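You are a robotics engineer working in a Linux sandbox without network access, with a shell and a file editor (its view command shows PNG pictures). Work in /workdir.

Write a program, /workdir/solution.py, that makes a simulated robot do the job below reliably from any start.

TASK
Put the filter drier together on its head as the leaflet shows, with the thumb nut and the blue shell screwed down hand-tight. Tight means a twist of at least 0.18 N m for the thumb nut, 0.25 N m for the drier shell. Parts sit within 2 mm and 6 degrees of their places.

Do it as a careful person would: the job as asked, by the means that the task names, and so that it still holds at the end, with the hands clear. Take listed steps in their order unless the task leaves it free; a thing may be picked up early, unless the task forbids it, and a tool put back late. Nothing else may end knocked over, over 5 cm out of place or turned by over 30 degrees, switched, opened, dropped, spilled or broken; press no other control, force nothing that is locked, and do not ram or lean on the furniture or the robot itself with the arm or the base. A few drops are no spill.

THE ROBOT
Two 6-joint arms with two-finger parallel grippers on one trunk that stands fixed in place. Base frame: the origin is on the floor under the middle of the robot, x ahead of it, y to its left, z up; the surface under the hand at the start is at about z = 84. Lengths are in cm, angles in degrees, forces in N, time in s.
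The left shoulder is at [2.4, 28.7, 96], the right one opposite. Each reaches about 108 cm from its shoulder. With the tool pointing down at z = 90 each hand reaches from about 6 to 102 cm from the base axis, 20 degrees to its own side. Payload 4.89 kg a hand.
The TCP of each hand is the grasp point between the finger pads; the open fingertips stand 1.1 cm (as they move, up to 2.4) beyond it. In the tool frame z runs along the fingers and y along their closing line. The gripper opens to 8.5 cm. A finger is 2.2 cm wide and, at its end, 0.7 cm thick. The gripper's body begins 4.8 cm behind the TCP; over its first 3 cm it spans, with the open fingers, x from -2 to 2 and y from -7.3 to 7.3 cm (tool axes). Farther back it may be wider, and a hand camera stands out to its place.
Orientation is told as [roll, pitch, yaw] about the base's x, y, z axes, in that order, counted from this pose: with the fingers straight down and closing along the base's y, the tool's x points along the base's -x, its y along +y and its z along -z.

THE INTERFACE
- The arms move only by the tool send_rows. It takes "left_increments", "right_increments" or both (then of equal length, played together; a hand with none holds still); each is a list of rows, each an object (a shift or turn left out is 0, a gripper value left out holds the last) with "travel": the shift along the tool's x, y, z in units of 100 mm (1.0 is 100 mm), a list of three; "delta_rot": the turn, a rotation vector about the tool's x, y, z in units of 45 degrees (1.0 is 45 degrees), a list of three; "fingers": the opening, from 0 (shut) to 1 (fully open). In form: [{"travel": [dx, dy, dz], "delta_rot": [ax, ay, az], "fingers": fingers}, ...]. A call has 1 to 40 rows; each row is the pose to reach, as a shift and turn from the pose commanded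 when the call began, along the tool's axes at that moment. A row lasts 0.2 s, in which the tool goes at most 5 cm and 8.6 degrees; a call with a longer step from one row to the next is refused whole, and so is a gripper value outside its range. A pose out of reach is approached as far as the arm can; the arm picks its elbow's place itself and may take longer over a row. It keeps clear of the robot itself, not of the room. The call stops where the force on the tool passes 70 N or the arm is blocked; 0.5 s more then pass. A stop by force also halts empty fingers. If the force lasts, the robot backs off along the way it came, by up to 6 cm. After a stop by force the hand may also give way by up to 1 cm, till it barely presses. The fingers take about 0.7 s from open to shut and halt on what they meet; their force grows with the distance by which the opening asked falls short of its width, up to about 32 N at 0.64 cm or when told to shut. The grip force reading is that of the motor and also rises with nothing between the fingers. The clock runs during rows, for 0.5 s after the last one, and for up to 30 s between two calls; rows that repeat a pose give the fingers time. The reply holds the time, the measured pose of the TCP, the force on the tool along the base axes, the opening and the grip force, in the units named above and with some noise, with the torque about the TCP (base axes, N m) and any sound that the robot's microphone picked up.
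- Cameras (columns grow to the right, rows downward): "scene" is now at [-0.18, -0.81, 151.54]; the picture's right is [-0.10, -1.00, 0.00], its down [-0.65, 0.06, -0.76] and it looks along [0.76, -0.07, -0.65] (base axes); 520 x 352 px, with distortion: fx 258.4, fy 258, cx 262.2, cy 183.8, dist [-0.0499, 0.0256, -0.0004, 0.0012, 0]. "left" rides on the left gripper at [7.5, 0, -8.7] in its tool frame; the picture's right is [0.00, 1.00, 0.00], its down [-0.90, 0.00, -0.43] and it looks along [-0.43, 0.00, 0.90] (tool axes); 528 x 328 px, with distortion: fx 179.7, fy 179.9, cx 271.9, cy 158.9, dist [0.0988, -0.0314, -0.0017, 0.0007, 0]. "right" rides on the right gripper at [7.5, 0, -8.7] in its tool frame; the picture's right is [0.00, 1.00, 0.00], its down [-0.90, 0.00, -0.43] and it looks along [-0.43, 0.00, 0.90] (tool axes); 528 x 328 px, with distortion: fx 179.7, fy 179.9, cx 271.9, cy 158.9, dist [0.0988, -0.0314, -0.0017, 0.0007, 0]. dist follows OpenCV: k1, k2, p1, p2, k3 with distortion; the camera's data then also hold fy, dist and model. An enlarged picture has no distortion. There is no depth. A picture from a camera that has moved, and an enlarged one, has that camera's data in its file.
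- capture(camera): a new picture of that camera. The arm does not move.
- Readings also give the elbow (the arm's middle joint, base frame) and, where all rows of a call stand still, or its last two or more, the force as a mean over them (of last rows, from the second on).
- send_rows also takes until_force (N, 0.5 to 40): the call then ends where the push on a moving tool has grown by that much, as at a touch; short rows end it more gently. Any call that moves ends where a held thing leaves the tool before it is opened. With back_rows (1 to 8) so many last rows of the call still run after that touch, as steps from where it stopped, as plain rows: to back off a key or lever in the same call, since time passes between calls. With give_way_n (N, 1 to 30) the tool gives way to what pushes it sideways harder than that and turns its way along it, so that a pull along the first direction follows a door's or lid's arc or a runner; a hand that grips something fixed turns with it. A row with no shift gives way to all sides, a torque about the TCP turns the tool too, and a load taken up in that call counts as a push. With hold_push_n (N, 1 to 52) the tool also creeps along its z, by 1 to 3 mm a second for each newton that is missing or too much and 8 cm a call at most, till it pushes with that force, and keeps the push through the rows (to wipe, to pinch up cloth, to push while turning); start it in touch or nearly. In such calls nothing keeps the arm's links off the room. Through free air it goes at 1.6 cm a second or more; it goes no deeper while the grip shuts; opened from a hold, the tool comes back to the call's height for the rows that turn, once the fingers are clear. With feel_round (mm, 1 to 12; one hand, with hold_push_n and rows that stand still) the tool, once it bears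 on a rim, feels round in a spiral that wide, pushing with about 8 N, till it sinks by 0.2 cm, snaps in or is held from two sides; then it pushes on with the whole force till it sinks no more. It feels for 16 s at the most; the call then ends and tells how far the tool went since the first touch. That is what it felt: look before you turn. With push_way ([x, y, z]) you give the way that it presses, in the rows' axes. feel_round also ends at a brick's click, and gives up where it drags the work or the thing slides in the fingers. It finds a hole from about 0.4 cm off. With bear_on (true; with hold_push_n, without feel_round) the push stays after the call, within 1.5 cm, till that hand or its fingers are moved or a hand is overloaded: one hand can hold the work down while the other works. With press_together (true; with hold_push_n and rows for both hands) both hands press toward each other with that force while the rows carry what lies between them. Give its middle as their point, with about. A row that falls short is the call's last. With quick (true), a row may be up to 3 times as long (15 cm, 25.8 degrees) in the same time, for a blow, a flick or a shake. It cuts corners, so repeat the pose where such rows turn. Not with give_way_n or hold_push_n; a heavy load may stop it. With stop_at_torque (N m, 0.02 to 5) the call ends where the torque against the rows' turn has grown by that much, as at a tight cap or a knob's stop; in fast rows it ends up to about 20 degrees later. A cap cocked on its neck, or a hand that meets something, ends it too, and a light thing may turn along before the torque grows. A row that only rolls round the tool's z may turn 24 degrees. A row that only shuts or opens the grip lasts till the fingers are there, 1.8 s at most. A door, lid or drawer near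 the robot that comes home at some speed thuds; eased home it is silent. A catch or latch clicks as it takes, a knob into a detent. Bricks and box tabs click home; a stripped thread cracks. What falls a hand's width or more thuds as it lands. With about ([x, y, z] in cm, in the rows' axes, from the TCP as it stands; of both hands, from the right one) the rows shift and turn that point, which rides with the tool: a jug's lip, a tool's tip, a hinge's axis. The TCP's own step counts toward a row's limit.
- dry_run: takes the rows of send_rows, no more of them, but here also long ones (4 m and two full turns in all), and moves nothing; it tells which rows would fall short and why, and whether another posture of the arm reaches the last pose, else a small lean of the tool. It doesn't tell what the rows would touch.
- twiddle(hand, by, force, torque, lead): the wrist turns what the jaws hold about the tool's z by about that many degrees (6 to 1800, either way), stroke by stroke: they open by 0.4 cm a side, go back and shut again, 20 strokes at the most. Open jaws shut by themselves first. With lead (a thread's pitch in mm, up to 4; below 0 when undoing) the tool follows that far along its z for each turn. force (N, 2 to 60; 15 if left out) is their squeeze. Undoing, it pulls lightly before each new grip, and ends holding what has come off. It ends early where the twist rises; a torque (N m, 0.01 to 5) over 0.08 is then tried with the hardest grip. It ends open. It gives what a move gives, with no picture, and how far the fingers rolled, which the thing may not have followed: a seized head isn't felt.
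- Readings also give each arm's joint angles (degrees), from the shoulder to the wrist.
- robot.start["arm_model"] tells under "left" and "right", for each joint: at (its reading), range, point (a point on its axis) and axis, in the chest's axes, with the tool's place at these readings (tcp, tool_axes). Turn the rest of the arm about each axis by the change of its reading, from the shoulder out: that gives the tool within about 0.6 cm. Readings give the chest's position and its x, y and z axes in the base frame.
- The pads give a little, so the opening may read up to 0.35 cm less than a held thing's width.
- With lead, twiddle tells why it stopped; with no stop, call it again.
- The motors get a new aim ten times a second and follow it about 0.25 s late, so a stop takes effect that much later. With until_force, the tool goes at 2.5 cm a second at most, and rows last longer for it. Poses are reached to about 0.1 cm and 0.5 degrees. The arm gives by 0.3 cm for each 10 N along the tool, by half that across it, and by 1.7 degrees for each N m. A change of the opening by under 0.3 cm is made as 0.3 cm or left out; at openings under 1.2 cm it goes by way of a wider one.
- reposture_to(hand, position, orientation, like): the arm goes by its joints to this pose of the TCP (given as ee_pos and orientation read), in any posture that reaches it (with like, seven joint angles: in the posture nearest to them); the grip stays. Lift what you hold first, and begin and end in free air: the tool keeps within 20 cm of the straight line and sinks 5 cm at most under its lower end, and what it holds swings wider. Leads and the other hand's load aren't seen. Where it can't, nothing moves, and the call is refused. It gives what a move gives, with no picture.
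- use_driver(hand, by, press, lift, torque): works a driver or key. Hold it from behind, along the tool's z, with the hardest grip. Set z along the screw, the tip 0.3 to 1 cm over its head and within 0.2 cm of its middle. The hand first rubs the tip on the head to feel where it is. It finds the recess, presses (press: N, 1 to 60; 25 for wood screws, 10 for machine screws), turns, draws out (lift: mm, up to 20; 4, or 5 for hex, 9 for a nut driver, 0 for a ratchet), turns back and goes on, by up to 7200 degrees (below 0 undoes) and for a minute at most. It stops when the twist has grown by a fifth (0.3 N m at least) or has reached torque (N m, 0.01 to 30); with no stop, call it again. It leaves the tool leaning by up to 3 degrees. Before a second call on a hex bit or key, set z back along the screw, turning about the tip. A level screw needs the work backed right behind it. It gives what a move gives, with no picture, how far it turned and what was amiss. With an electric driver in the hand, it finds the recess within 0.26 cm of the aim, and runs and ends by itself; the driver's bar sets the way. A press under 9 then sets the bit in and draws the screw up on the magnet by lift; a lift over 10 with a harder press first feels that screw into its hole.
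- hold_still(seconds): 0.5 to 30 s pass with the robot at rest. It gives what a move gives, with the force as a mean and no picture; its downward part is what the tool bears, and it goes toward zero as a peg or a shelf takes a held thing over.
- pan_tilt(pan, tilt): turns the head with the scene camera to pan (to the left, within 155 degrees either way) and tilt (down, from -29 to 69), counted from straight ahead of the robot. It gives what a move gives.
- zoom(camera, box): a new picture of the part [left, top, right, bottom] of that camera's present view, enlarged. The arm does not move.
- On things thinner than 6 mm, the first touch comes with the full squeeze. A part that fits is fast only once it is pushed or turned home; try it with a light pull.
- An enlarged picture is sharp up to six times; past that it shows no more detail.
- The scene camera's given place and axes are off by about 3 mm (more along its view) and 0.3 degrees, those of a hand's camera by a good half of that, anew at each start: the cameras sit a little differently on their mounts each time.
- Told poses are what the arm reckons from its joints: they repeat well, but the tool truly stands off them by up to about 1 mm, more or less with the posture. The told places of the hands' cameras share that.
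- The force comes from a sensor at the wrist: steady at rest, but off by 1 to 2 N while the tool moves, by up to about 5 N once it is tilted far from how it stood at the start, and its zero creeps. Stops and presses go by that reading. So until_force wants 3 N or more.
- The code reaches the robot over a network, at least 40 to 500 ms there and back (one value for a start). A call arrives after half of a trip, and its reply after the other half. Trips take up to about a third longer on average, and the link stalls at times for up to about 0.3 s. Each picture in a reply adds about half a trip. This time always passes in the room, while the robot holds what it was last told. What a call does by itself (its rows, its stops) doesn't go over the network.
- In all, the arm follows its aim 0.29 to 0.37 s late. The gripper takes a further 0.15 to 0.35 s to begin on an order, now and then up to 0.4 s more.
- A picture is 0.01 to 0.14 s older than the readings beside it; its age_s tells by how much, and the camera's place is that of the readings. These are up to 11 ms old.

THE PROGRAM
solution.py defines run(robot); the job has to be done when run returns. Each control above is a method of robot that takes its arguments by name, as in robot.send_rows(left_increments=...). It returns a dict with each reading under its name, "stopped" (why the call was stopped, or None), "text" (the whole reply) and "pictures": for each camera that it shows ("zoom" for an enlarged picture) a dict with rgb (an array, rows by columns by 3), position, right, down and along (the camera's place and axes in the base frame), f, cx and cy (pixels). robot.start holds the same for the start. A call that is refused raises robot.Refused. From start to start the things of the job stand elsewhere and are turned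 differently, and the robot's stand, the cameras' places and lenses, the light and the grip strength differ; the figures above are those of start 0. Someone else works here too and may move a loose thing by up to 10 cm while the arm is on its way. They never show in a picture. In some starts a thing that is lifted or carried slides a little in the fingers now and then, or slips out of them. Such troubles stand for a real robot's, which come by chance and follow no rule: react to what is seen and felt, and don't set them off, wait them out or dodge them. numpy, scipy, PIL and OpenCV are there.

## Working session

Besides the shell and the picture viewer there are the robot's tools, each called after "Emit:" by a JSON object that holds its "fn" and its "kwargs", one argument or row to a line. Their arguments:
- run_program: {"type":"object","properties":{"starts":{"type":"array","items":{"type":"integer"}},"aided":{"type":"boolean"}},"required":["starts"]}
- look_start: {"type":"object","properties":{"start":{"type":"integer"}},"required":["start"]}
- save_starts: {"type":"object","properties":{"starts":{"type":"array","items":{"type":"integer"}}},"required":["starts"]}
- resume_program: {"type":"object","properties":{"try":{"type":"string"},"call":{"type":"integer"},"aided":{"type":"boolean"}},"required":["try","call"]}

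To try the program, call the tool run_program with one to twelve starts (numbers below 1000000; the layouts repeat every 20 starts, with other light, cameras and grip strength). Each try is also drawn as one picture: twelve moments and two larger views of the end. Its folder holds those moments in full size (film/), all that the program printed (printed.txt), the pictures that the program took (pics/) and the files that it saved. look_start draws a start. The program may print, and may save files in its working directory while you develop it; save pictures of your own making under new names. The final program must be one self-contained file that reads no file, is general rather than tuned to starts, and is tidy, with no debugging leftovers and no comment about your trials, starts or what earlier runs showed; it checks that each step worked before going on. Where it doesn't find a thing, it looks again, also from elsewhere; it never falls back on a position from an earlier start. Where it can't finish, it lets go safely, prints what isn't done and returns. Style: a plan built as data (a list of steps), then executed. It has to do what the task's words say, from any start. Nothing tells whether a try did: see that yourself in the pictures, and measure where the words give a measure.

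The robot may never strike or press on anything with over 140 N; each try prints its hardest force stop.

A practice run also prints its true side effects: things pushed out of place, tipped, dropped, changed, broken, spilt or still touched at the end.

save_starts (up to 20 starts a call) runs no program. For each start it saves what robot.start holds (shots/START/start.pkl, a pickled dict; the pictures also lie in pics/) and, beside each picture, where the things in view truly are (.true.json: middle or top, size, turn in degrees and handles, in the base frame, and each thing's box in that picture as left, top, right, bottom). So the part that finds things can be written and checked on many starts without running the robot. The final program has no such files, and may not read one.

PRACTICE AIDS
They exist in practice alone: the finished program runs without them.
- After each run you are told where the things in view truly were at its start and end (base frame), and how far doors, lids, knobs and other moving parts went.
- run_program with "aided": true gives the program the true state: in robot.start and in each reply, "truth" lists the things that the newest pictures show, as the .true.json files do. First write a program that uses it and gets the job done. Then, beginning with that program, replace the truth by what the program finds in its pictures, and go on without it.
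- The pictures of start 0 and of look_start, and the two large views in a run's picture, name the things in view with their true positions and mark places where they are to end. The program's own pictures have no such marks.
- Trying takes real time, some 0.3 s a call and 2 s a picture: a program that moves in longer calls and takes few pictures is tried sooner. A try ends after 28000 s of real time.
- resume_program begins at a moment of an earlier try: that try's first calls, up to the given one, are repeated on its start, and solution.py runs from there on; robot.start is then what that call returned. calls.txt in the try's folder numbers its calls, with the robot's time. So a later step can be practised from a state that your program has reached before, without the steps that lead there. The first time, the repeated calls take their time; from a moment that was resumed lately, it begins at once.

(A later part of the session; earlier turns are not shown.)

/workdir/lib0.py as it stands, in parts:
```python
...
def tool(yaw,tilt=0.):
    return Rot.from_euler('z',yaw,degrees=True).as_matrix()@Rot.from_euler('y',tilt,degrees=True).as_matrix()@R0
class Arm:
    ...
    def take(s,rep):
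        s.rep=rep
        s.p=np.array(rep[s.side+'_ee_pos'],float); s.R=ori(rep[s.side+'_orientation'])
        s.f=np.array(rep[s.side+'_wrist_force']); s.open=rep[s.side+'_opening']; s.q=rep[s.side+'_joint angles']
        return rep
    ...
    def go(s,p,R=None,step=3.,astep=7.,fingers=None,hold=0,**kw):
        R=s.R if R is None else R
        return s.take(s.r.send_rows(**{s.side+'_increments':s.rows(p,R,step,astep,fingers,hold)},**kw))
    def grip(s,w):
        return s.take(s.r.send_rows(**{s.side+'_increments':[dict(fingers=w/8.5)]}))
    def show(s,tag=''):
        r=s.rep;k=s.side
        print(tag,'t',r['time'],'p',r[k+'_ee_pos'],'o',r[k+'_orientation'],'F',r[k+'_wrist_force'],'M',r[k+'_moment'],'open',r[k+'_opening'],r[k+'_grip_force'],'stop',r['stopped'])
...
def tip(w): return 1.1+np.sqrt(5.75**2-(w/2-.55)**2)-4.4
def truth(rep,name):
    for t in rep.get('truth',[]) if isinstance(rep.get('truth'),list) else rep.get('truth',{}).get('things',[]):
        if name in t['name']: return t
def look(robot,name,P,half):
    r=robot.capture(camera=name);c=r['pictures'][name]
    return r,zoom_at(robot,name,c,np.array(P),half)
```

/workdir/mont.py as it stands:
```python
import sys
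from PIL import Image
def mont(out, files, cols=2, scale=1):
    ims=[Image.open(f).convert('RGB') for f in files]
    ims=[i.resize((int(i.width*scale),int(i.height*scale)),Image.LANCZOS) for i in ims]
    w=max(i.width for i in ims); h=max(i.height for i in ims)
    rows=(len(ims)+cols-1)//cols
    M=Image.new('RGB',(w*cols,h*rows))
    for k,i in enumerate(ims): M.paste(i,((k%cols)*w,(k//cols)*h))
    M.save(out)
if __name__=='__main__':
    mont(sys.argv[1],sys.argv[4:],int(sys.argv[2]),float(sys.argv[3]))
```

View /workdir/v/a.png

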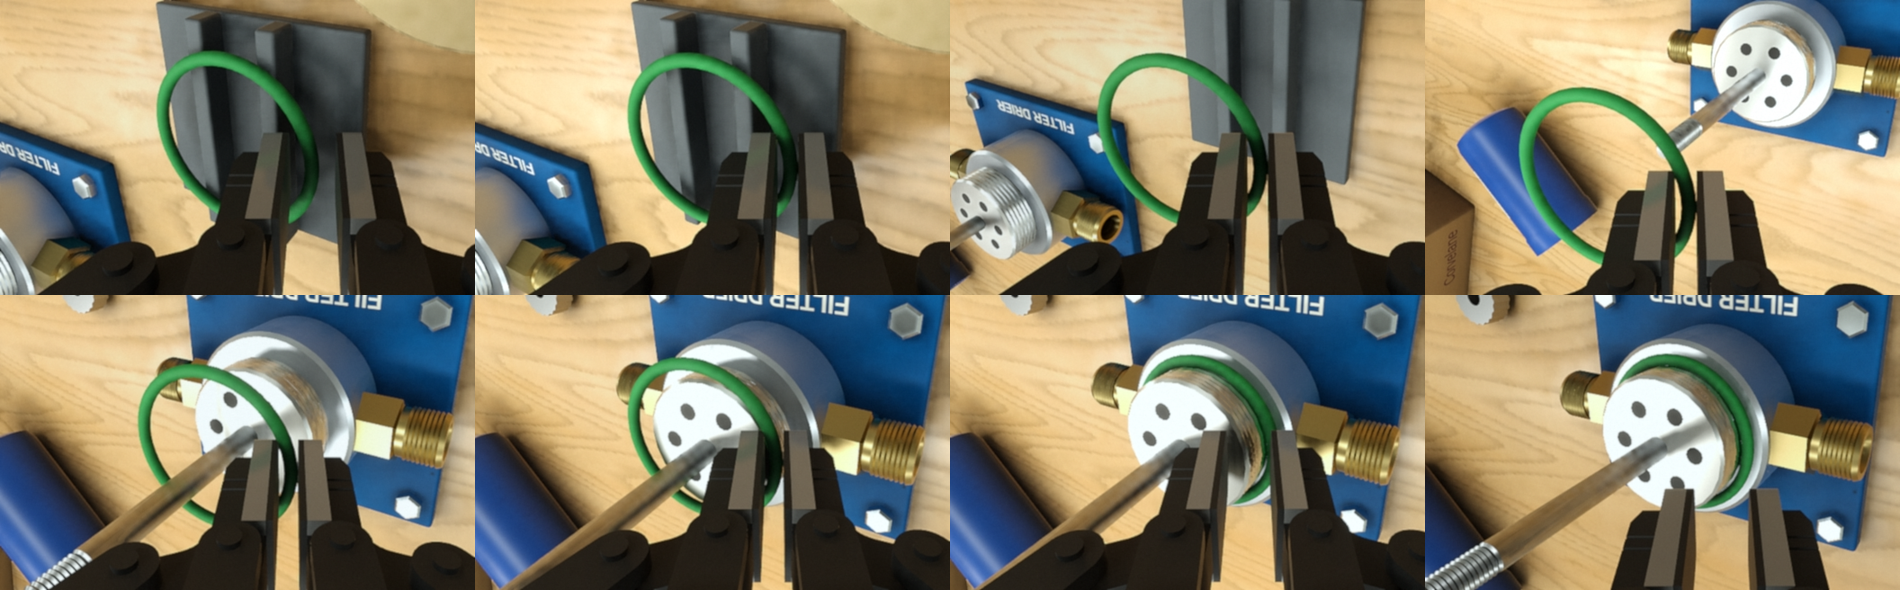

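```bash
cd /workdir
cat lib0.py > solution.py; cat >> solution.py <<'E'
def run(robot):
    L=Arm(robot,'left') if 'left_ee_pos' in robot.start else None
    H=np.array([60,-3,0.])
    L.go(L.p+[0,5,10])
    R=tool(0,0)
    def pick(C,w,zt,name):
        C=np.array(C);p=np.array([C[0],C[1],zt+tip(w)])
        L.go([C[0],C[1],106],R,fingers=w+1.8,hold=1)
        L.go(p+[0,0,2],R,hold=1)
        L.go(p,R,step=1,hold=2);L.show()
        L.grip(0);L.show()
        L.go(p+[0,0,5],R,step=1.5,hold=2);L.show()
        r,_=look(robot,'left',C+[0,0,5],4.5);t=truth(r,name);print(t)
        return np.array(t['centre'])-L.p
    off=pick([45.8,-2.7,84.6],4.3,84.25,'strainer')
    L.go([45.8,-2.7,103]);L.go(H+[0,0,99.5]-off,R,hold=2);L.show()
    r,_=look(robot,'left',H+[0,0,98],4);print(truth(r,'strainer'))
    L.go(H+[0,0,90]-off,step=.4,until_force=5);L.show()
    r,_=look(robot,'left',H+[0,0,93],4);print(truth(r,'strainer'))
    L.grip(5.5);L.show()
    L.go(H+[0,0,104],R,hold=1)
    r,_=look(robot,'left',H+[0,0,92],5);print(truth(r,'strainer'))
    off=pick([43.3+.2,17.9,87],4.2,87.6,'core')
    L.go([43.5,17.9,108]);L.go(H+[0,0,102]-off,R,hold=2);L.show()
    r,_=look(robot,'left',H+[0,0,100],5);print(truth(r,'core'))
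    L.go(H+[0,0,92.5]-off,step=.4,until_force=5);L.show()
    L.grip(5.5);L.show()
    L.go(H+[0,0,106],R,hold=1)
    r,_=look(robot,'left',H+[0,0,95],5);print(truth(r,'core'))
    off=pick([56.7,-15.7,84.65],2.6,84.2,'nut')
    L.go([56.7,-15.7,104]);L.go(H+[0,0,99.3]-off,R,hold=2);L.show()
    r,_=look(robot,'left',H+[0,0,98],3);print(truth(r,'nut'))
    L.go(H+[0,0,97]-off,step=.1,until_force=4);L.show()
    r,_=look(robot,'left',H+[0,0,98],3);print(truth(r,'nut'))
E
```

```text
(no output)
```

Emit:
{"fn": "resume_program", "kwargs": {
  "try": "runs/007_start1",
  "call": 26,
  "aided": true
}}

```text
start 1: the program ran to its end; ended at 128 s after 49 calls; force stops 0; side effects: fd nut is still touched; picture: runs/008_start1/film.png
truly, at the start (base frame, cm): sealing ring middle [51.0, 11.0, 85.7], turned -90.0 degrees; strainer middle [45.8, -2.7, 84.6], turned -153.0 degrees; desiccant core middle [43.5, 17.9, 87.0], turned -75.0 degrees; thumb nut middle [56.7, -15.7, 84.7], turned 154.0 degrees; drier shell middle [72.3, -22.5, 86.9], turned -137.0 degrees; left carton flap middle [76.3, -42.5, 108.1], turned to 100.0 degrees (shut 0.0, open 190.0); vice jaw middle [41.0, 36.0, 91.0], slid to 0.0 (shut 0.0, open 8.0); vice screw bar middle [33.5, 36.0, 88.6], turned to 0.0 degrees (shut 0.0, open 200.0); back carton flap middle [93.1, -37.3, 108.1], turned to 104.0 degrees (shut 0.0, open 190.0)
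truly, at the end (base frame, cm): sealing ring middle [60.0, -3.0, 87.8], turned -90.0 degrees; strainer middle [42.7, 6.6, 84.6], turned -156.0 degrees; desiccant core middle [60.0, -3.0, 92.0], turned -77.0 degrees; thumb nut middle [60.0, -3.0, 97.6], turned 153.0 degrees; drier shell middle [72.3, -22.5, 86.9], turned -137.0 degrees; leaflet middle [90.6, 12.9, 97.3], turned -101.0 degrees; left carton flap middle [76.3, -42.5, 108.1], turned to 100.0 degrees (shut 0.0, open 190.0); vice jaw middle [41.0, 36.0, 91.0], slid to 0.0 (shut 0.0, open 8.0)
truly, parts that move: left carton flap turns from 0 (shut) to 190 (open) degrees: 100 at the start, 100 to 100 on the way, 100 at the end; vice jaw slides from 0 (shut) to 80 (open) mm: 0 at the start, 0 to 0 on the way, 0 at the end; vice screw bar turns from 0 (shut) to 200 (open) degrees: 0 at the start, 0 to 0 on the way, 0 at the end; back carton flap turns from 0 (shut) to 190 (open) degrees: 104 at the start, 104 to 104 on the way, 104 at the end
, 85.2]}
 t 69.3 p [63.1, -12.3, 96.84] o [0.1, -0.1, 0.0] F [-1.2, 0.4, 1.2] M [-0.05, -0.15, 0.02] open 5.47 0.0 stop None
{'name': 'strainer', 'centre': [42.7, 6.6, 84.6], 'size': [4.3, 4.3, 1.2], 'yaw': -156.0, 'tilt': 0, 'foot_top_z': [84.0, 85.2]}
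 t 80.4 p [43.46, 17.89, 89.87] o [0.1, 0.0, 0.0] F [-0.8, 1.1, 0.0] M [-0.17, -0.11, 0.02] open 6.0 0.0 stop None
 t 82.3 p [43.45, 17.89, 89.89] o [0.0, 0.0, 0.0] F [-1.2, -0.5, 0.8] M [0.02, -0.09, 0.02] open 4.15 30.2 stop None
 t 84.6 p [43.53, 17.92, 94.8] o [0.0, 0.0, 0.0] F [-1.1, 0.1, -0.6] M [-0.01, -0.16, 0.01] open 4.15 31.1 stop None
{'name': 'desiccant core', 'centre': [43.6, 17.9, 91.9], 'size': [4.2, 4.2, 6.0], 'yaw': -75.0, 'tilt': 0, 'foot_top_z': [88.9, 94.9]}
 t 91.2 p [59.93, -2.98, 104.9] o [0.0, 0.0, 0.0] F [-2.0, 1.3, -0.6] M [-0.21, -0.27, 0.01] open 4.15 30.5 stop None
{'name': 'desiccant core', 'centre': [60.0, -3.0, 102.1], 'size': [4.2, 4.2, 6.0], 'yaw': -75.0, 'tilt': 0, 'foot_top_z': [99.0, 105.1]}
 t 98.4 p [59.97, -2.97, 95.48] o [0.0, 0.0, 0.0] F [-1.0, 0.6, -0.2] M [-0.1, -0.15, 0.03] open 4.15 31.1 stop None
 t 100.1 p [59.98, -2.97, 95.46] o [0.0, 0.0, 0.0] F [-0.9, 0.5, 0.4] M [-0.07, -0.13, 0.02] open 5.57 0.0 stop None
{'name': 'desiccant core', 'centre': [60.0, -3.0, 92.0], 'size': [4.2, 4.2, 6.0], 'yaw': -77.0, 'tilt': 0, 'foot_top_z': [89.0, 95.0]}
 t 110.2 p [56.7, -15.69, 86.65] o [0.0, 0.0, 0.0] F [-0.4, 0.3, 0.6] M [-0.05, -0.05, 0.02] open 4.49 0.0 stop None
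 t 112.6 p [56.7, -15.7, 86.66] o [0.0, 0.0, 0.0] F [-0.2, 0.5, 1.1] M [-0.08, -0.03, 0.02] open 2.59 30.7 stop None
 t 114.9 p [56.65, -15.65, 91.56] o [0.0, 0.0, 0.0] F [-0.9, 0.8, -0.1] M [-0.12, -0.12, 0.0] open 2.59 31.0 stop None
{'name': 'thumb nut', 'centre': [56.6, -15.7, 89.5], 'size': [2.6, 2.6, 1.3], 'yaw': 154.0, 'tilt': 0, 'foot_top_z': [88.9, 90.2]}
 t 120.8 p [60.1, -2.98, 101.33] o [0.0, 0.0, 0.0] F [-1.2, 0.5, 0.2] M [-0.07, -0.16, 0.03] open 2.59 31.2 stop None
{'name': 'thumb nut', 'centre': [60.1, -3.0, 99.3], 'size': [2.6, 2.6, 1.3], 'yaw': 154.0, 'tilt': 0, 'foot_top_z': [98.7, 100.0]}
 t 126.8 p [60.04, -3.03, 99.63] o [0.0, 0.0, 0.0] F [-1.3, 0.5, 1.3] M [-0.11, -0.09, 0.01] open 2.59 31.0 stop stopped in row 19 (left hand): the force on the tool changed by as much as was asked; the commanded pose now lies on the row's line, as far along as the tool got
{'name': 'thumb nut', 'centre': [60.0, -3.0, 97.6], 'size': [2.6, 2.6, 1.3], 'yaw': 153.0, 'tilt': 0, 'foot_top_z': [96.9, 98.2]}
```

```bash
cd /workdir; D=$(ls -d runs/* | tail -1); tail -5 $D/calls.txt; P=$D/pics; python3 mont.py v/a.png 5 0.75 $(ls $P/*_zoom.png | tail -10)
```

```text
71 121.2 s capture
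72 121.8 s zoom
73 126.8 s send_rows
74 127.2 s capture
75 127.9 s zoom
```

View /workdir/v/a.png

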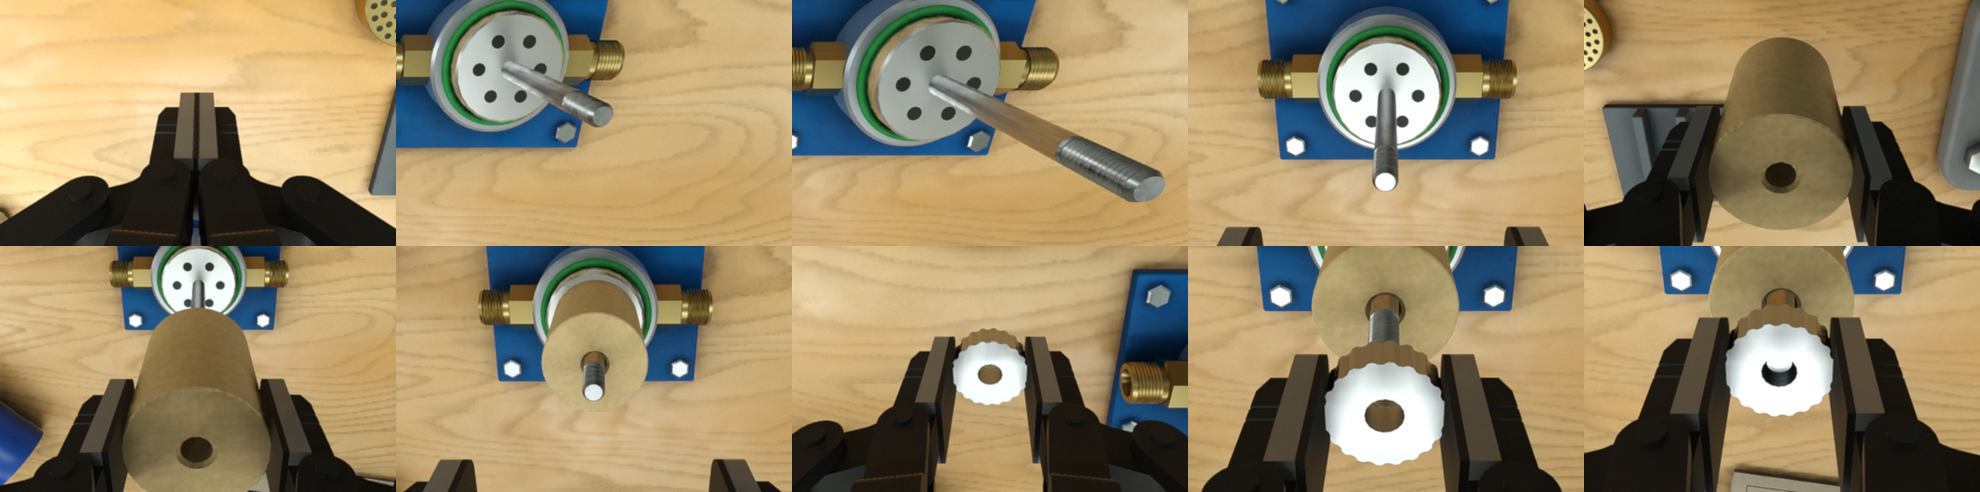

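```bash
cd /workdir; head -8 runs/008_start1/printed.txt | cut -c1-200; cat lib0.py > solution.py; cat >> solution.py <<'E'
def run(robot):
    L=Arm(robot,'left')
    H=np.array([60,-3,0.])
    L.go(L.p+[0,5,10])
    R=tool(0,0)
    def pick(C,w,zt,name):
        C=np.array(C)
        for k in range(3):
            L.go([C[0],C[1],104],R,fingers=w+1.8,hold=1)
            L.go([C[0],C[1],zt+tip(w)+4],R,hold=1)
            t=truth(robot.capture(camera='left'),name);print(t['centre'])
            if np.linalg.norm(t['centre']-C)<.3: break
            C=np.array(t['centre'])
        p=np.array([C[0],C[1],zt+tip(w)])
        L.go(p,R,step=1,hold=2)
        L.grip(0);L.show()
        L.go(p+[0,0,5],R,step=1.5,hold=2)
        t=truth(robot.capture(camera='left'),name);print(t)
        return np.array(t['centre'])-L.p
    off=pick([45.8,-2.7,84.6],4.3,84.25,'strainer')
    L.go([*L.p[:2],103]);L.go(H+[0,0,99.5]-off,R,hold=2)
    r,_=look(robot,'left',H+[0,0,98],4);print(truth(r,'strainer'))
    L.go(H+[0,0,90]-off,step=.4,until_force=5);L.show()
    r,_=look(robot,'left',H+[0,0,93],4);print(truth(r,'strainer'))
    L.grip(5.5);print(L.rep['text'][-200:])
    L.go(H+[0,0,104],R,hold=1)
    r,_=look(robot,'left',H+[0,0,92],5);print(truth(r,'strainer'))
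    off=pick([43.3+.2,17.9,87],4.2,87.6,'core')
    L.go([*L.p[:2],108]);L.go(H+[0,0,102]-off,R,hold=2)
    L.go(H+[0,0,92.5]-off,step=.4,until_force=5);L.show()
    L.grip(5.5)
    L.go(H+[0,0,106],R,hold=1)
    r,_=look(robot,'left',H+[0,0,95],5);print(truth(r,'core'))
    off=pick([56.7,-15.7,84.65],2.6,84.2,'nut')
    L.go([*L.p[:2],104]);L.go(H+[0,0,99.3]-off,R,hold=2)
    L.go(H+[0,0,97]-off,step=.1,until_force=4);L.show()
    for k in range(3):
        L.take(robot.twiddle(hand='left',by=1800,lead=1.25,torque=.25));L.show();print([l for l in L.rep['text'].split('\n') if not l.startswith(('left_','right_','chest','head'))], [k for k in L.rep if 'left_' not in k and 'right_' not in k])
        r,_=look(robot,'left',H+[0,0,98],3);print(truth(r,'nut'))
E
```

```text
 t 48.5 p [45.81, -2.73, 86.44] o [-0.4, -0.1, 0.0] F [-1.0, 0.7, 0.1] M [-0.1, -0.14, 0.01] open 6.17 0.0 stop None
 t 50.6 p [45.81, -2.73, 86.44] o [-0.4, -0.1, 0.0] F [-0.7, 0.8, 0.1] M [-0.11, -0.09, 0.02] open 0.0 22.3 stop None
 t 52.9 p [45.78, -2.7, 91.49] o [0.1, -0.1, 0.0] F [-1.3, 0.8, 0.1] M [-0.11, -0.19, 0.0] open 0.0 22.0 stop None
{'name': 'strainer', 'centre': [42.7, 6.6, 84.6], 'size': [4.3, 4.3, 1.2], 'yaw': -156.0, 'tilt': 0, 'foot_top_z': [84.0, 85.2]}
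 t 59.0 p [63.07, -12.33, 106.39] o [0.1, -0.1, 0.0] F [-0.3, -0.2, 0.1] M [0.03, -0.04, 0.0] open 0.0 22.4 stop None
{'name': 'strainer', 'centre': [42.7, 6.6, 84.6], 'size': [4.3, 4.3, 1.2], 'yaw': -156.0, 'tilt': 0, 'foot_top_z': [84.0, 85.2]}
 t 66.2 p [63.1, -12.3, 96.88] o [0.1, -0.1, 0.0] F [-0.8, -0.4, 1.3] M [0.05, -0.1, 0.02] open 0.0 22.3 stop None
{'name': 'strainer', 'centre': [42.7, 6.6, 84.6], 'size': [4.3, 4.3, 1.2], 'yaw': -156.0, 'tilt': 0, 'foot_top_z': [84.0, 85.2]}
```

Emit:
{"fn": "resume_program", "kwargs": {
  "try": "runs/007_start1",
  "call": 26,
  "aided": true
}}

```text
start 1: the program ran to its end; ended at 294 s after 55 calls; force stops 0; side effects: none; picture: runs/009_start1/film.png
truly, at the start (base frame, cm): sealing ring middle [51.0, 11.0, 85.7], turned -90.0 degrees; strainer middle [45.8, -2.7, 84.6], turned -153.0 degrees; desiccant core middle [43.5, 17.9, 87.0], turned -75.0 degrees; thumb nut middle [56.7, -15.7, 84.7], turned 154.0 degrees; drier shell middle [72.3, -22.5, 86.9], turned -137.0 degrees; left carton flap middle [76.3, -42.5, 108.1], turned to 100.0 degrees (shut 0.0, open 190.0); vice jaw middle [41.0, 36.0, 91.0], slid to 0.0 (shut 0.0, open 8.0); vice screw bar middle [33.5, 36.0, 88.6], turned to 0.0 degrees (shut 0.0, open 200.0); back carton flap middle [93.1, -37.3, 108.1], turned to 104.0 degrees (shut 0.0, open 190.0)
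truly, at the end (base frame, cm): sealing ring middle [60.0, -3.0, 87.8], turned -90.0 degrees; strainer middle [60.0, -3.1, 89.6], turned -154.0 degrees; desiccant core middle [60.0, -3.0, 93.2], turned -75.0 degrees; thumb nut middle [60.0, -3.0, 96.8], turned 165.0 degrees; drier shell middle [72.3, -22.5, 86.9], turned -137.0 degrees; leaflet middle [90.6, 12.9, 97.3], turned -101.0 degrees; left carton flap middle [76.3, -42.5, 108.1], turned to 100.0 degrees (shut 0.0, open 190.0); vice jaw middle [41.0, 36.0, 91.0], slid to 0.0 (shut 0.0, open 8.0)
truly, parts that move: left carton flap turns from 0 (shut) to 190 (open) degrees: 100 at the start, 100 to 100 on the way, 100 at the end; vice jaw slides from 0 (shut) to 80 (open) mm: 0 at the start, 0 to 0 on the way, 0 at the end; vice screw bar turns from 0 (shut) to 200 (open) degrees: 0 at the start, 0 to 0 on the way, 0 at the end; back carton flap turns from 0 (shut) to 190 (open) degrees: 104 at the start, 104 to 104 on the way, 104 at the end
name': 'desiccant core', 'centre': [43.5, 17.9, 91.9], 'size': [4.2, 4.2, 6.0], 'yaw': -75.0, 'tilt': 0, 'foot_top_z': [88.9, 94.9]}
 t 103.4 p [60.0, -3.0, 96.06] o [-0.1, -0.4, 0.0] F [-0.8, 0.7, 0.8] M [-0.12, -0.16, 0.02] open 4.15 31.2 stop stopped in row 25 (left hand): the force on the tool changed by as much as was asked; the commanded pose now lies on the row's line, as far along as the tool got
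{'name': 'desiccant core', 'centre': [60.0, -3.0, 93.2], 'size': [4.2, 4.2, 6.0], 'yaw': -75.0, 'tilt': 0, 'foot_top_z': [90.2, 96.2]}
[56.7, -15.7, 84.7]
 t 118.5 p [56.76, -15.64, 86.59] o [0.4, 0.1, 0.0] F [-1.2, 0.2, 0.4] M [-0.04, -0.17, 0.03] open 2.59 30.9 stop None
{'name': 'thumb nut', 'centre': [56.7, -15.6, 89.7], 'size': [2.6, 2.6, 1.3], 'yaw': 154.0, 'tilt': 0, 'foot_top_z': [89.0, 90.3]}
 t 130.8 p [60.04, -3.0, 99.58] o [-0.1, -0.4, 0.0] F [-0.6, 0.8, 0.8] M [-0.07, -0.11, 0.04] open 2.59 30.7 stop stopped in row 19 (left hand): the force on the tool changed by as much as was asked; the commanded pose now lies on the row's line, as far along as the tool got
 t 197.1 p [60.04, -3.0, 99.22] o [0.6, -0.8, -179.8] F [-0.9, 0.6, 0.6] M [-0.09, -0.13, 0.0] open 3.84 0.0 stop None
['time: 197.1', 'fingers rolled: 1080.0', 'strokes: 7'] ['stopped', 'text', 'time', 'chest position', 'chest axes', 'head pan, tilt', 'fingers rolled', 'strokes', 'truth', 'pictures']
{'name': 'thumb nut', 'centre': [60.0, -3.0, 97.2], 'size': [2.6, 2.6, 1.3], 'yaw': 152.0, 'tilt': 0, 'foot_top_z': [96.6, 97.9]}
 t 264.2 p [59.96, -3.01, 98.96] o [0.6, -0.7, -179.7] F [-1.4, 0.6, 0.0] M [-0.1, -0.19, 0.01] open 3.84 0.0 stop None
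['time: 264.2', 'fingers rolled: 900.0', 'strokes: 6'] ['stopped', 'text', 'time', 'chest position', 'chest axes', 'head pan, tilt', 'fingers rolled', 'strokes', 'truth', 'pictures']
{'name': 'thumb nut', 'centre': [60.0, -3.0, 96.9], 'size': [2.6, 2.6, 1.3], 'yaw': -29.0, 'tilt': 0, 'foot_top_z': [96.3, 97.6]}
 t 292.2 p [60.04, -3.0, 98.93] o [-0.1, -0.8, -118.6] F [-0.9, -0.2, 0.2] M [0.02, -0.14, 0.02] open 3.84 0.1 stop the twist at the wrist rose to the torque asked for
['time: 292.2', 'fingers rolled: 138.0', 'strokes: 3', 'stopped: the twist at the wrist rose to the torque asked for'] ['stopped', 'text', 'time', 'chest position', 'chest axes', 'head pan, tilt', 'fingers rolled', 'strokes', 'truth', 'pictures']
{'name': 'thumb nut', 'centre': [60.0, -3.0, 96.8], 'size': [2.6, 2.6, 1.3], 'yaw': 165.0, 'tilt': 0, 'foot_top_z': [96.2, 97.5]}
```

```bash
cd /workdir; D=$(ls -d runs/* | tail -1); tail -12 $D/calls.txt; head -c 2500 $D/printed.txt; P=$D/pics; python3 mont.py v/a.png 4 0.75 $(ls $P/*_zoom.png | tail -7)
```

```text
70 123.5 s send_rows
71 126.0 s send_rows
72 130.8 s send_rows
73 197.1 s twiddle
74 197.6 s capture
75 198.2 s zoom
76 264.2 s twiddle
77 264.6 s capture
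78 265.3 s zoom
79 292.2 s twiddle
80 292.7 s capture
81 293.3 s zoom
[42.7, 6.6, 84.6]
[42.7, 6.6, 84.6]
 t 57.1 p [42.68, 6.6, 86.41] o [0.1, -0.1, -0.1] F [-1.5, 1.0, 1.3] M [-0.13, -0.21, 0.0] open 4.27 30.5 stop None
{'name': 'strainer', 'centre': [42.7, 6.6, 89.7], 'size': [4.3, 4.3, 1.2], 'yaw': -156.0, 'tilt': 0, 'foot_top_z': [89.1, 90.3]}
{'name': 'strainer', 'centre': [60.0, -3.0, 99.6], 'size': [4.3, 4.3, 1.2], 'yaw': -155.0, 'tilt': 1, 'foot_top_z': [99.0, 100.2]}
 t 71.8 p [60.02, -2.99, 93.01] o [-0.4, -0.1, 0.4] F [-0.5, 0.2, 1.3] M [0.02, -0.05, 0.0] open 4.27 30.4 stop stopped in row 24 (left hand): the force on the tool changed by as much as was asked; the commanded pose now lies on the row's line, as far along as the tool got
{'name': 'strainer', 'centre': [60.0, -3.0, 91.2], 'size': [4.3, 4.3, 1.2], 'yaw': -155.0, 'tilt': 1, 'foot_top_z': [90.6, 91.8]}
135.0]
left joints allow a turn about the tool's z of: [200.0, -140.0]
chest position: [-0.02, -0.01, 96.0]
chest axes: [[1.0, 0.0, 0.0], [0.0, 1.0, 0.0], [0.0, 0.0, 1.0]]
head pan, tilt: [-2.7, 48.2]
{'name': 'strainer', 'centre': [60.0, -3.1, 89.6], 'size': [4.3, 4.3, 1.2], 'yaw': -154.0, 'tilt': 0, 'foot_top_z': [89.0, 90.2]}
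[43.5, 17.9, 87.0]
 t 89.0 p [43.48, 17.86, 89.89] o [0.0, 0.1, -0.1] F [-2.2, 1.0, 3.3] M [-0.12, -0.15, 0.0] open 4.15 30.7 stop None
{'name': 'desiccant core', 'centre': [43.5, 17.9, 91.9], 'size': [4.2, 4.2, 6.0], 'yaw': -75.0, 'tilt': 0, 'foot_top_z': [88.9, 94.9]}
 t 103.4 p [60.0, -3.0, 96.06] o [-0.1, -0.4, 0.0] F [-0.8, 0.7, 0.8] M [-0.12, -0.16, 0.02] open 4.15 31.2 stop stopped in row 25 (left hand): the force on the tool changed by as much as was asked; the commanded pose now lies on the row's line, as far along as the tool got
{'name': 'desiccant core', 'centre': [60.0, -3.0, 93.2], 'size': [4.2, 4.2, 6.0], 'yaw': -75.0, 'tilt': 0, 'foot_top_z': [90.2, 96.2]}
[56.7, -15.7, 84.7]
 t 118.5 p [56.76, -15.64, 86.59] o [0.4, 0.1, 0.0] F [-1.2, 0.2, 0.4] M [-0.04, -0.17, 0.03] open 2.59 30.9 stop None
{'name': 'thumb nut', 'centre': [56.7, -15.6, 89.7], 'size': [2.6, 2.6, 1.3], 'yaw': 154.0, 'tilt': 0, 'foot_top_z': [89.0, 90.3]}
 t 130.8 p [60.04, -3.0, 99.58] o [-0.1, -0.4, 0.0] F [-0.6, 0.8, 0.8] M [-0.07, -0.11, 0.04] open 2.59 30.7 stop stopped in row 19 (left hand): the force on the tool changed by as much as was asked; the commanded pose now lies on the row's line, as far along as the tool got
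 t 197.1 p [60.04, -3.0, 99.22] o [0.6, -0.8, -179.8] F [-0.9, 0.6, 0.6] M [-0.09, -0.13, 0.0] open 3.84 0.0 stop None
['time:
```

View /workdir/v/a.png

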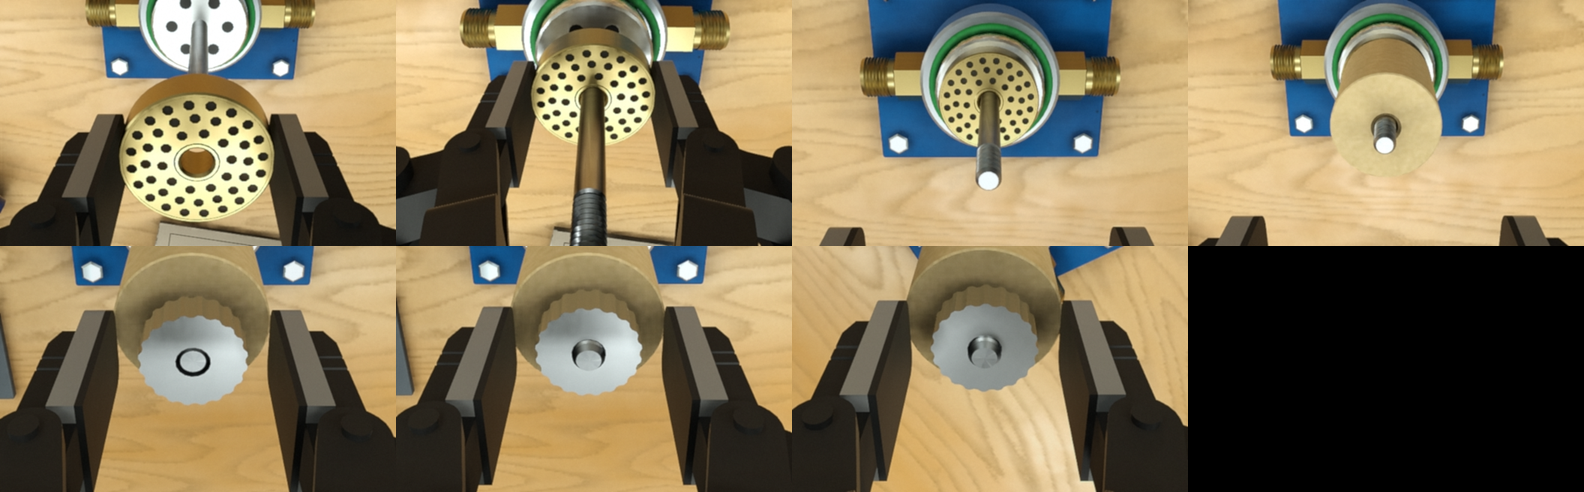

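```bash
cd /workdir
cat lib0.py > solution.py; cat >> solution.py <<'E'
def extra(rep): return [l for l in rep['text'].split('\n') if not l.startswith(('left','right','chest','head'))]
def run(robot):
    L=Arm(robot,'left');A=Arm(robot,'right')
    H=np.array([60,-3,0.])
    L.go(L.p+[0,0,10],tool(-60));L.go([40,42,120],tool(0))
    C=np.array([72.3,-22.5,86.9]);yaw=-137;a=-np.array([np.cos(np.radians(yaw)),np.sin(np.radians(yaw)),0])
    A.go([60,-25,115],tool(-60))
    A.go(C+[0,0,10]-3*a,tool(yaw,0),hold=1)
    look(robot,'right',C,7)
    A.go(C+[0,0,10]+10*a,tool(yaw+180-10,0)if 0 else tool(yaw,0),hold=1)
    look(robot,'right',C,7)
    R=tool(yaw,45);G=C-1.5*a;c=np.array([0,0,.5])
    A.go(G-R@c+[0,0,8],R,hold=1);print(A.q)
    r,_=look(robot,'right',C,7);print(truth(r,'shell'))
    A.go(G-R@c,R,step=1.5,hold=2);A.show()
    A.grip(0);A.show()
    A.go(A.p+[0,0,18],step=2,hold=1)
    r,_=look(robot,'right',A.p+2*a,7);print(truth(r,'shell'))
    A.go(A.p,tool(-40,0));A.go(A.p,tool(60,-45),hold=2);A.show();print(A.q)
    r,_=look(robot,'right',A.p,8);t=truth(r,'shell');print(t)
    off=np.array(t['centre'])-A.p
    A.go(H+[0,0,104.5]-off,hold=2);A.show()
    r,_=look(robot,'right',H+[0,0,98],8);t=truth(r,'shell');print(t)
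    A.go(H+[0,0,96]-off,step=1,hold=1,until_force=5);A.show()
    r,_=look(robot,'right',H+[0,0,91],5);t=truth(r,'shell');print(t)
    A.go(H+[0,0,92]-off,step=.2,until_force=5);A.show()
    r,_=look(robot,'right',H+[0,0,89],4);t=truth(r,'shell');print(t)
    A.grip(8.5)
    A.go(A.p-A.R[:,2]*8,hold=1)
    r,_=look(robot,'right',H+[0,0,92],6);t=truth(r,'shell');print(t)
    top=t['foot_top_z'][1]
    A.go([A.p[0],A.p[1],108]);A.go(H+[0,0,106],tool(0),hold=1)
    A.go(H+[0,0,top-1.5],step=1.5,hold=2);A.show()
    for k in range(2):
        A.take(robot.twiddle(hand='right',by=1800,lead=1.5,torque=.35));A.show();print(extra(A.rep))
        r,_=look(robot,'right',H+[0,0,92],6);print(truth(r,'shell'))
        if A.rep['stopped']:break
E
```

```text
(no output)
```

Emit:
{"fn": "resume_program", "kwargs": {
  "try": "runs/009_start1",
  "call": 80,
  "aided": true
}}

```text
start 1: the program ran to its end; ended at 457 s after 43 calls; force stops 0; side effects: none; picture: runs/010_start1/film.png
truly, at the start (base frame, cm): sealing ring middle [51.0, 11.0, 85.7], turned -90.0 degrees; strainer middle [45.8, -2.7, 84.6], turned -153.0 degrees; desiccant core middle [43.5, 17.9, 87.0], turned -75.0 degrees; thumb nut middle [56.7, -15.7, 84.7], turned 154.0 degrees; drier shell middle [72.3, -22.5, 86.9], turned -137.0 degrees; left carton flap middle [76.3, -42.5, 108.1], turned to 100.0 degrees (shut 0.0, open 190.0); vice jaw middle [41.0, 36.0, 91.0], slid to 0.0 (shut 0.0, open 8.0); vice screw bar middle [33.5, 36.0, 88.6], turned to 0.0 degrees (shut 0.0, open 200.0); back carton flap middle [93.1, -37.3, 108.1], turned to 104.0 degrees (shut 0.0, open 190.0)
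truly, at the end (base frame, cm): sealing ring middle [60.0, -3.0, 87.8], turned -90.0 degrees; strainer middle [60.0, -3.1, 89.6], turned -154.0 degrees; desiccant core middle [60.0, -3.0, 93.2], turned -75.0 degrees; thumb nut middle [60.0, -3.0, 96.8], turned 165.0 degrees; drier shell middle [60.0, -3.0, 93.4], turned -138.0 degrees; vice jaw middle [41.0, 36.0, 91.0], slid to 0.0 (shut 0.0, open 8.0); vice screw bar middle [33.5, 36.0, 88.6], turned to 0.0 degrees (shut 0.0, open 200.0); leaflet middle [90.6, 12.9, 97.3], turned -101.0 degrees
truly, parts that move: left carton flap turns from 0 (shut) to 190 (open) degrees: 100 at the start, 100 to 100 on the way, 100 at the end; vice jaw slides from 0 (shut) to 80 (open) mm: 0 at the start, 0 to 0 on the way, 0 at the end; vice screw bar turns from 0 (shut) to 200 (open) degrees: 0 at the start, 0 to 0 on the way, 0 at the end; back carton flap turns from 0 (shut) to 190 (open) degrees: 104 at the start, 104 to 104 on the way, 104 at the end; front carton flap turns from 0 (shut) to 190 (open) degrees: 98 at the start, 98 to 98 on the way, 98 at the end; right carton flap turns from 0 (shut) to 190 (open) degrees: 96 at the start, 96 to 96 on the way, 96 at the end
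2 0.1 stop None
 t 321.0 p [70.96, -23.75, 87.26] o [-0.2, 44.9, -137.0] F [-0.6, -0.4, -0.4] M [0.14, -0.11, -0.03] open 5.76 30.1 stop None
{'name': 'drier shell', 'centre': [72.3, -22.6, 104.8], 'size': [5.8, 5.8, 10.9], 'yaw': -33.0, 'tilt': 90, 'foot_top_z': [101.9, 107.7]}
 t 334.4 p [71.0, -23.81, 105.26] o [-0.4, -45.3, 60.3] F [-0.4, -1.1, -2.0] M [0.19, -0.05, 0.02] open 5.76 30.7 stop None
[-10.3, 14.4, 0.0, 103.1, 136.5, 48.1, -63.1]
{'name': 'drier shell', 'centre': [71.2, -23.5, 103.4], 'size': [5.8, 5.8, 10.9], 'yaw': -120.0, 'tilt': 0, 'foot_top_z': [97.9, 108.9]}
 t 338.7 p [59.76, -3.25, 106.35] o [-0.4, -45.3, 60.3] F [-0.3, -0.8, -1.9] M [0.15, -0.03, 0.03] open 5.76 30.1 stop None
{'name': 'drier shell', 'centre': [59.9, -2.9, 104.5], 'size': [5.8, 5.8, 10.9], 'yaw': -120.0, 'tilt': 0, 'foot_top_z': [99.1, 110.0]}
 t 344.7 p [59.77, -3.35, 97.82] o [-0.4, -45.2, 60.2] F [-0.6, -1.2, -1.5] M [0.14, -0.04, 0.02] open 5.76 30.4 stop None
{'name': 'drier shell', 'centre': [60.0, -3.0, 96.0], 'size': [5.8, 5.8, 10.9], 'yaw': -120.0, 'tilt': 0, 'foot_top_z': [90.5, 101.4]}
 t 349.3 p [59.81, -3.33, 95.95] o [-0.4, -45.3, 60.2] F [-0.8, -1.5, -3.0] M [0.23, -0.06, 0.03] open 5.76 30.4 stop stopped in row 12 (right hand): the force on the tool changed by as much as was asked; the commanded pose now lies on the row's line, as far along as the tool got
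{'name': 'drier shell', 'centre': [60.0, -3.0, 94.0], 'size': [5.8, 5.8, 10.9], 'yaw': -120.0, 'tilt': 0, 'foot_top_z': [88.6, 99.5]}
{'name': 'drier shell', 'centre': [60.0, -3.0, 94.0], 'size': [5.8, 5.8, 10.9], 'yaw': -120.0, 'tilt': 0, 'foot_top_z': [88.6, 99.5]}
 t 363.4 p [60.01, -2.95, 97.96] o [-0.2, 0.1, -0.1] F [-1.1, -0.2, 0.7] M [0.02, -0.15, 0.0] open 8.52 0.0 stop None
 t 429.7 p [59.99, -3.05, 97.41] o [-0.1, 0.2, -129.1] F [-0.1, -0.1, 0.8] M [0.02, -0.02, -0.01] open 7.2 0.2 stop None
['time: 429.7', 'fingers rolled: 1030.0', 'strokes: 7']
{'name': 'drier shell', 'centre': [60.0, -3.0, 93.5], 'size': [5.8, 5.8, 10.9], 'yaw': -70.0, 'tilt': 0, 'foot_top_z': [88.0, 98.9]}
 t 455.7 p [60.0, -2.98, 97.34] o [0.0, 0.2, -20.0] F [-1.2, 0.5, 0.9] M [-0.09, -0.16, -0.01] open 7.25 0.1 stop the twist at the wrist rose to the torque asked for
['time: 455.7', 'fingers rolled: 61.0', 'strokes: 3', 'stopped: the twist at the wrist rose to the torque asked for']
{'name': 'drier shell', 'centre': [60.0, -3.0, 93.4], 'size': [5.8, 5.8, 10.9], 'yaw': -138.0, 'tilt': 0, 'foot_top_z': [88.0, 98.9]}
```

```bash
cd /workdir; D=$(ls -d runs/* | tail -1); head -c 1500 $D/printed.txt; P=$D/pics; python3 mont.py v/a.png 4 0.9 $(ls $P/*_zoom.png | tail -12)
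```

```text
[-7.6, 21.8, 0.0, 114.9, 169.2, 56.8, 139.2]
{'name': 'drier shell', 'centre': [72.3, -22.5, 86.9], 'size': [5.8, 5.8, 10.9], 'yaw': -137.0, 'tilt': 90, 'foot_top_z': [84.0, 89.8]}
 t 318.4 p [70.96, -23.75, 87.25] o [0.1, 45.1, -136.8] F [-0.8, -0.3, -0.2] M [0.1, -0.08, -0.02] open 8.52 0.1 stop None
 t 321.0 p [70.96, -23.75, 87.26] o [-0.2, 44.9, -137.0] F [-0.6, -0.4, -0.4] M [0.14, -0.11, -0.03] open 5.76 30.1 stop None
{'name': 'drier shell', 'centre': [72.3, -22.6, 104.8], 'size': [5.8, 5.8, 10.9], 'yaw': -33.0, 'tilt': 90, 'foot_top_z': [101.9, 107.7]}
 t 334.4 p [71.0, -23.81, 105.26] o [-0.4, -45.3, 60.3] F [-0.4, -1.1, -2.0] M [0.19, -0.05, 0.02] open 5.76 30.7 stop None
[-10.3, 14.4, 0.0, 103.1, 136.5, 48.1, -63.1]
{'name': 'drier shell', 'centre': [71.2, -23.5, 103.4], 'size': [5.8, 5.8, 10.9], 'yaw': -120.0, 'tilt': 0, 'foot_top_z': [97.9, 108.9]}
 t 338.7 p [59.76, -3.25, 106.35] o [-0.4, -45.3, 60.3] F [-0.3, -0.8, -1.9] M [0.15, -0.03, 0.03] open 5.76 30.1 stop None
{'name': 'drier shell', 'centre': [59.9, -2.9, 104.5], 'size': [5.8, 5.8, 10.9], 'yaw': -120.0, 'tilt': 0, 'foot_top_z': [99.1, 110.0]}
 t 344.7 p [59.77, -3.35, 97.82] o [-0.4, -45.2, 60.2] F [-0.6, -1.2, -1.5] M [0.14, -0.04, 0.02] open 5.76 30.4 stop None
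{'name': 'drier shell', 'centre': [60.0, -3.0, 96.0], 'size': [5.8, 5.8, 10.9], 'yaw': -120.0, 'tilt': 0, 'foot_top_z': [90.5, 101.4]}
 t 349.3 p [59.81, -3.33, 95.95] o [-0.4, -45.3, 60.2] F [-0.8, -1.5, -3.0] M [0.23, -0.06, 0.03] open 5.76
```

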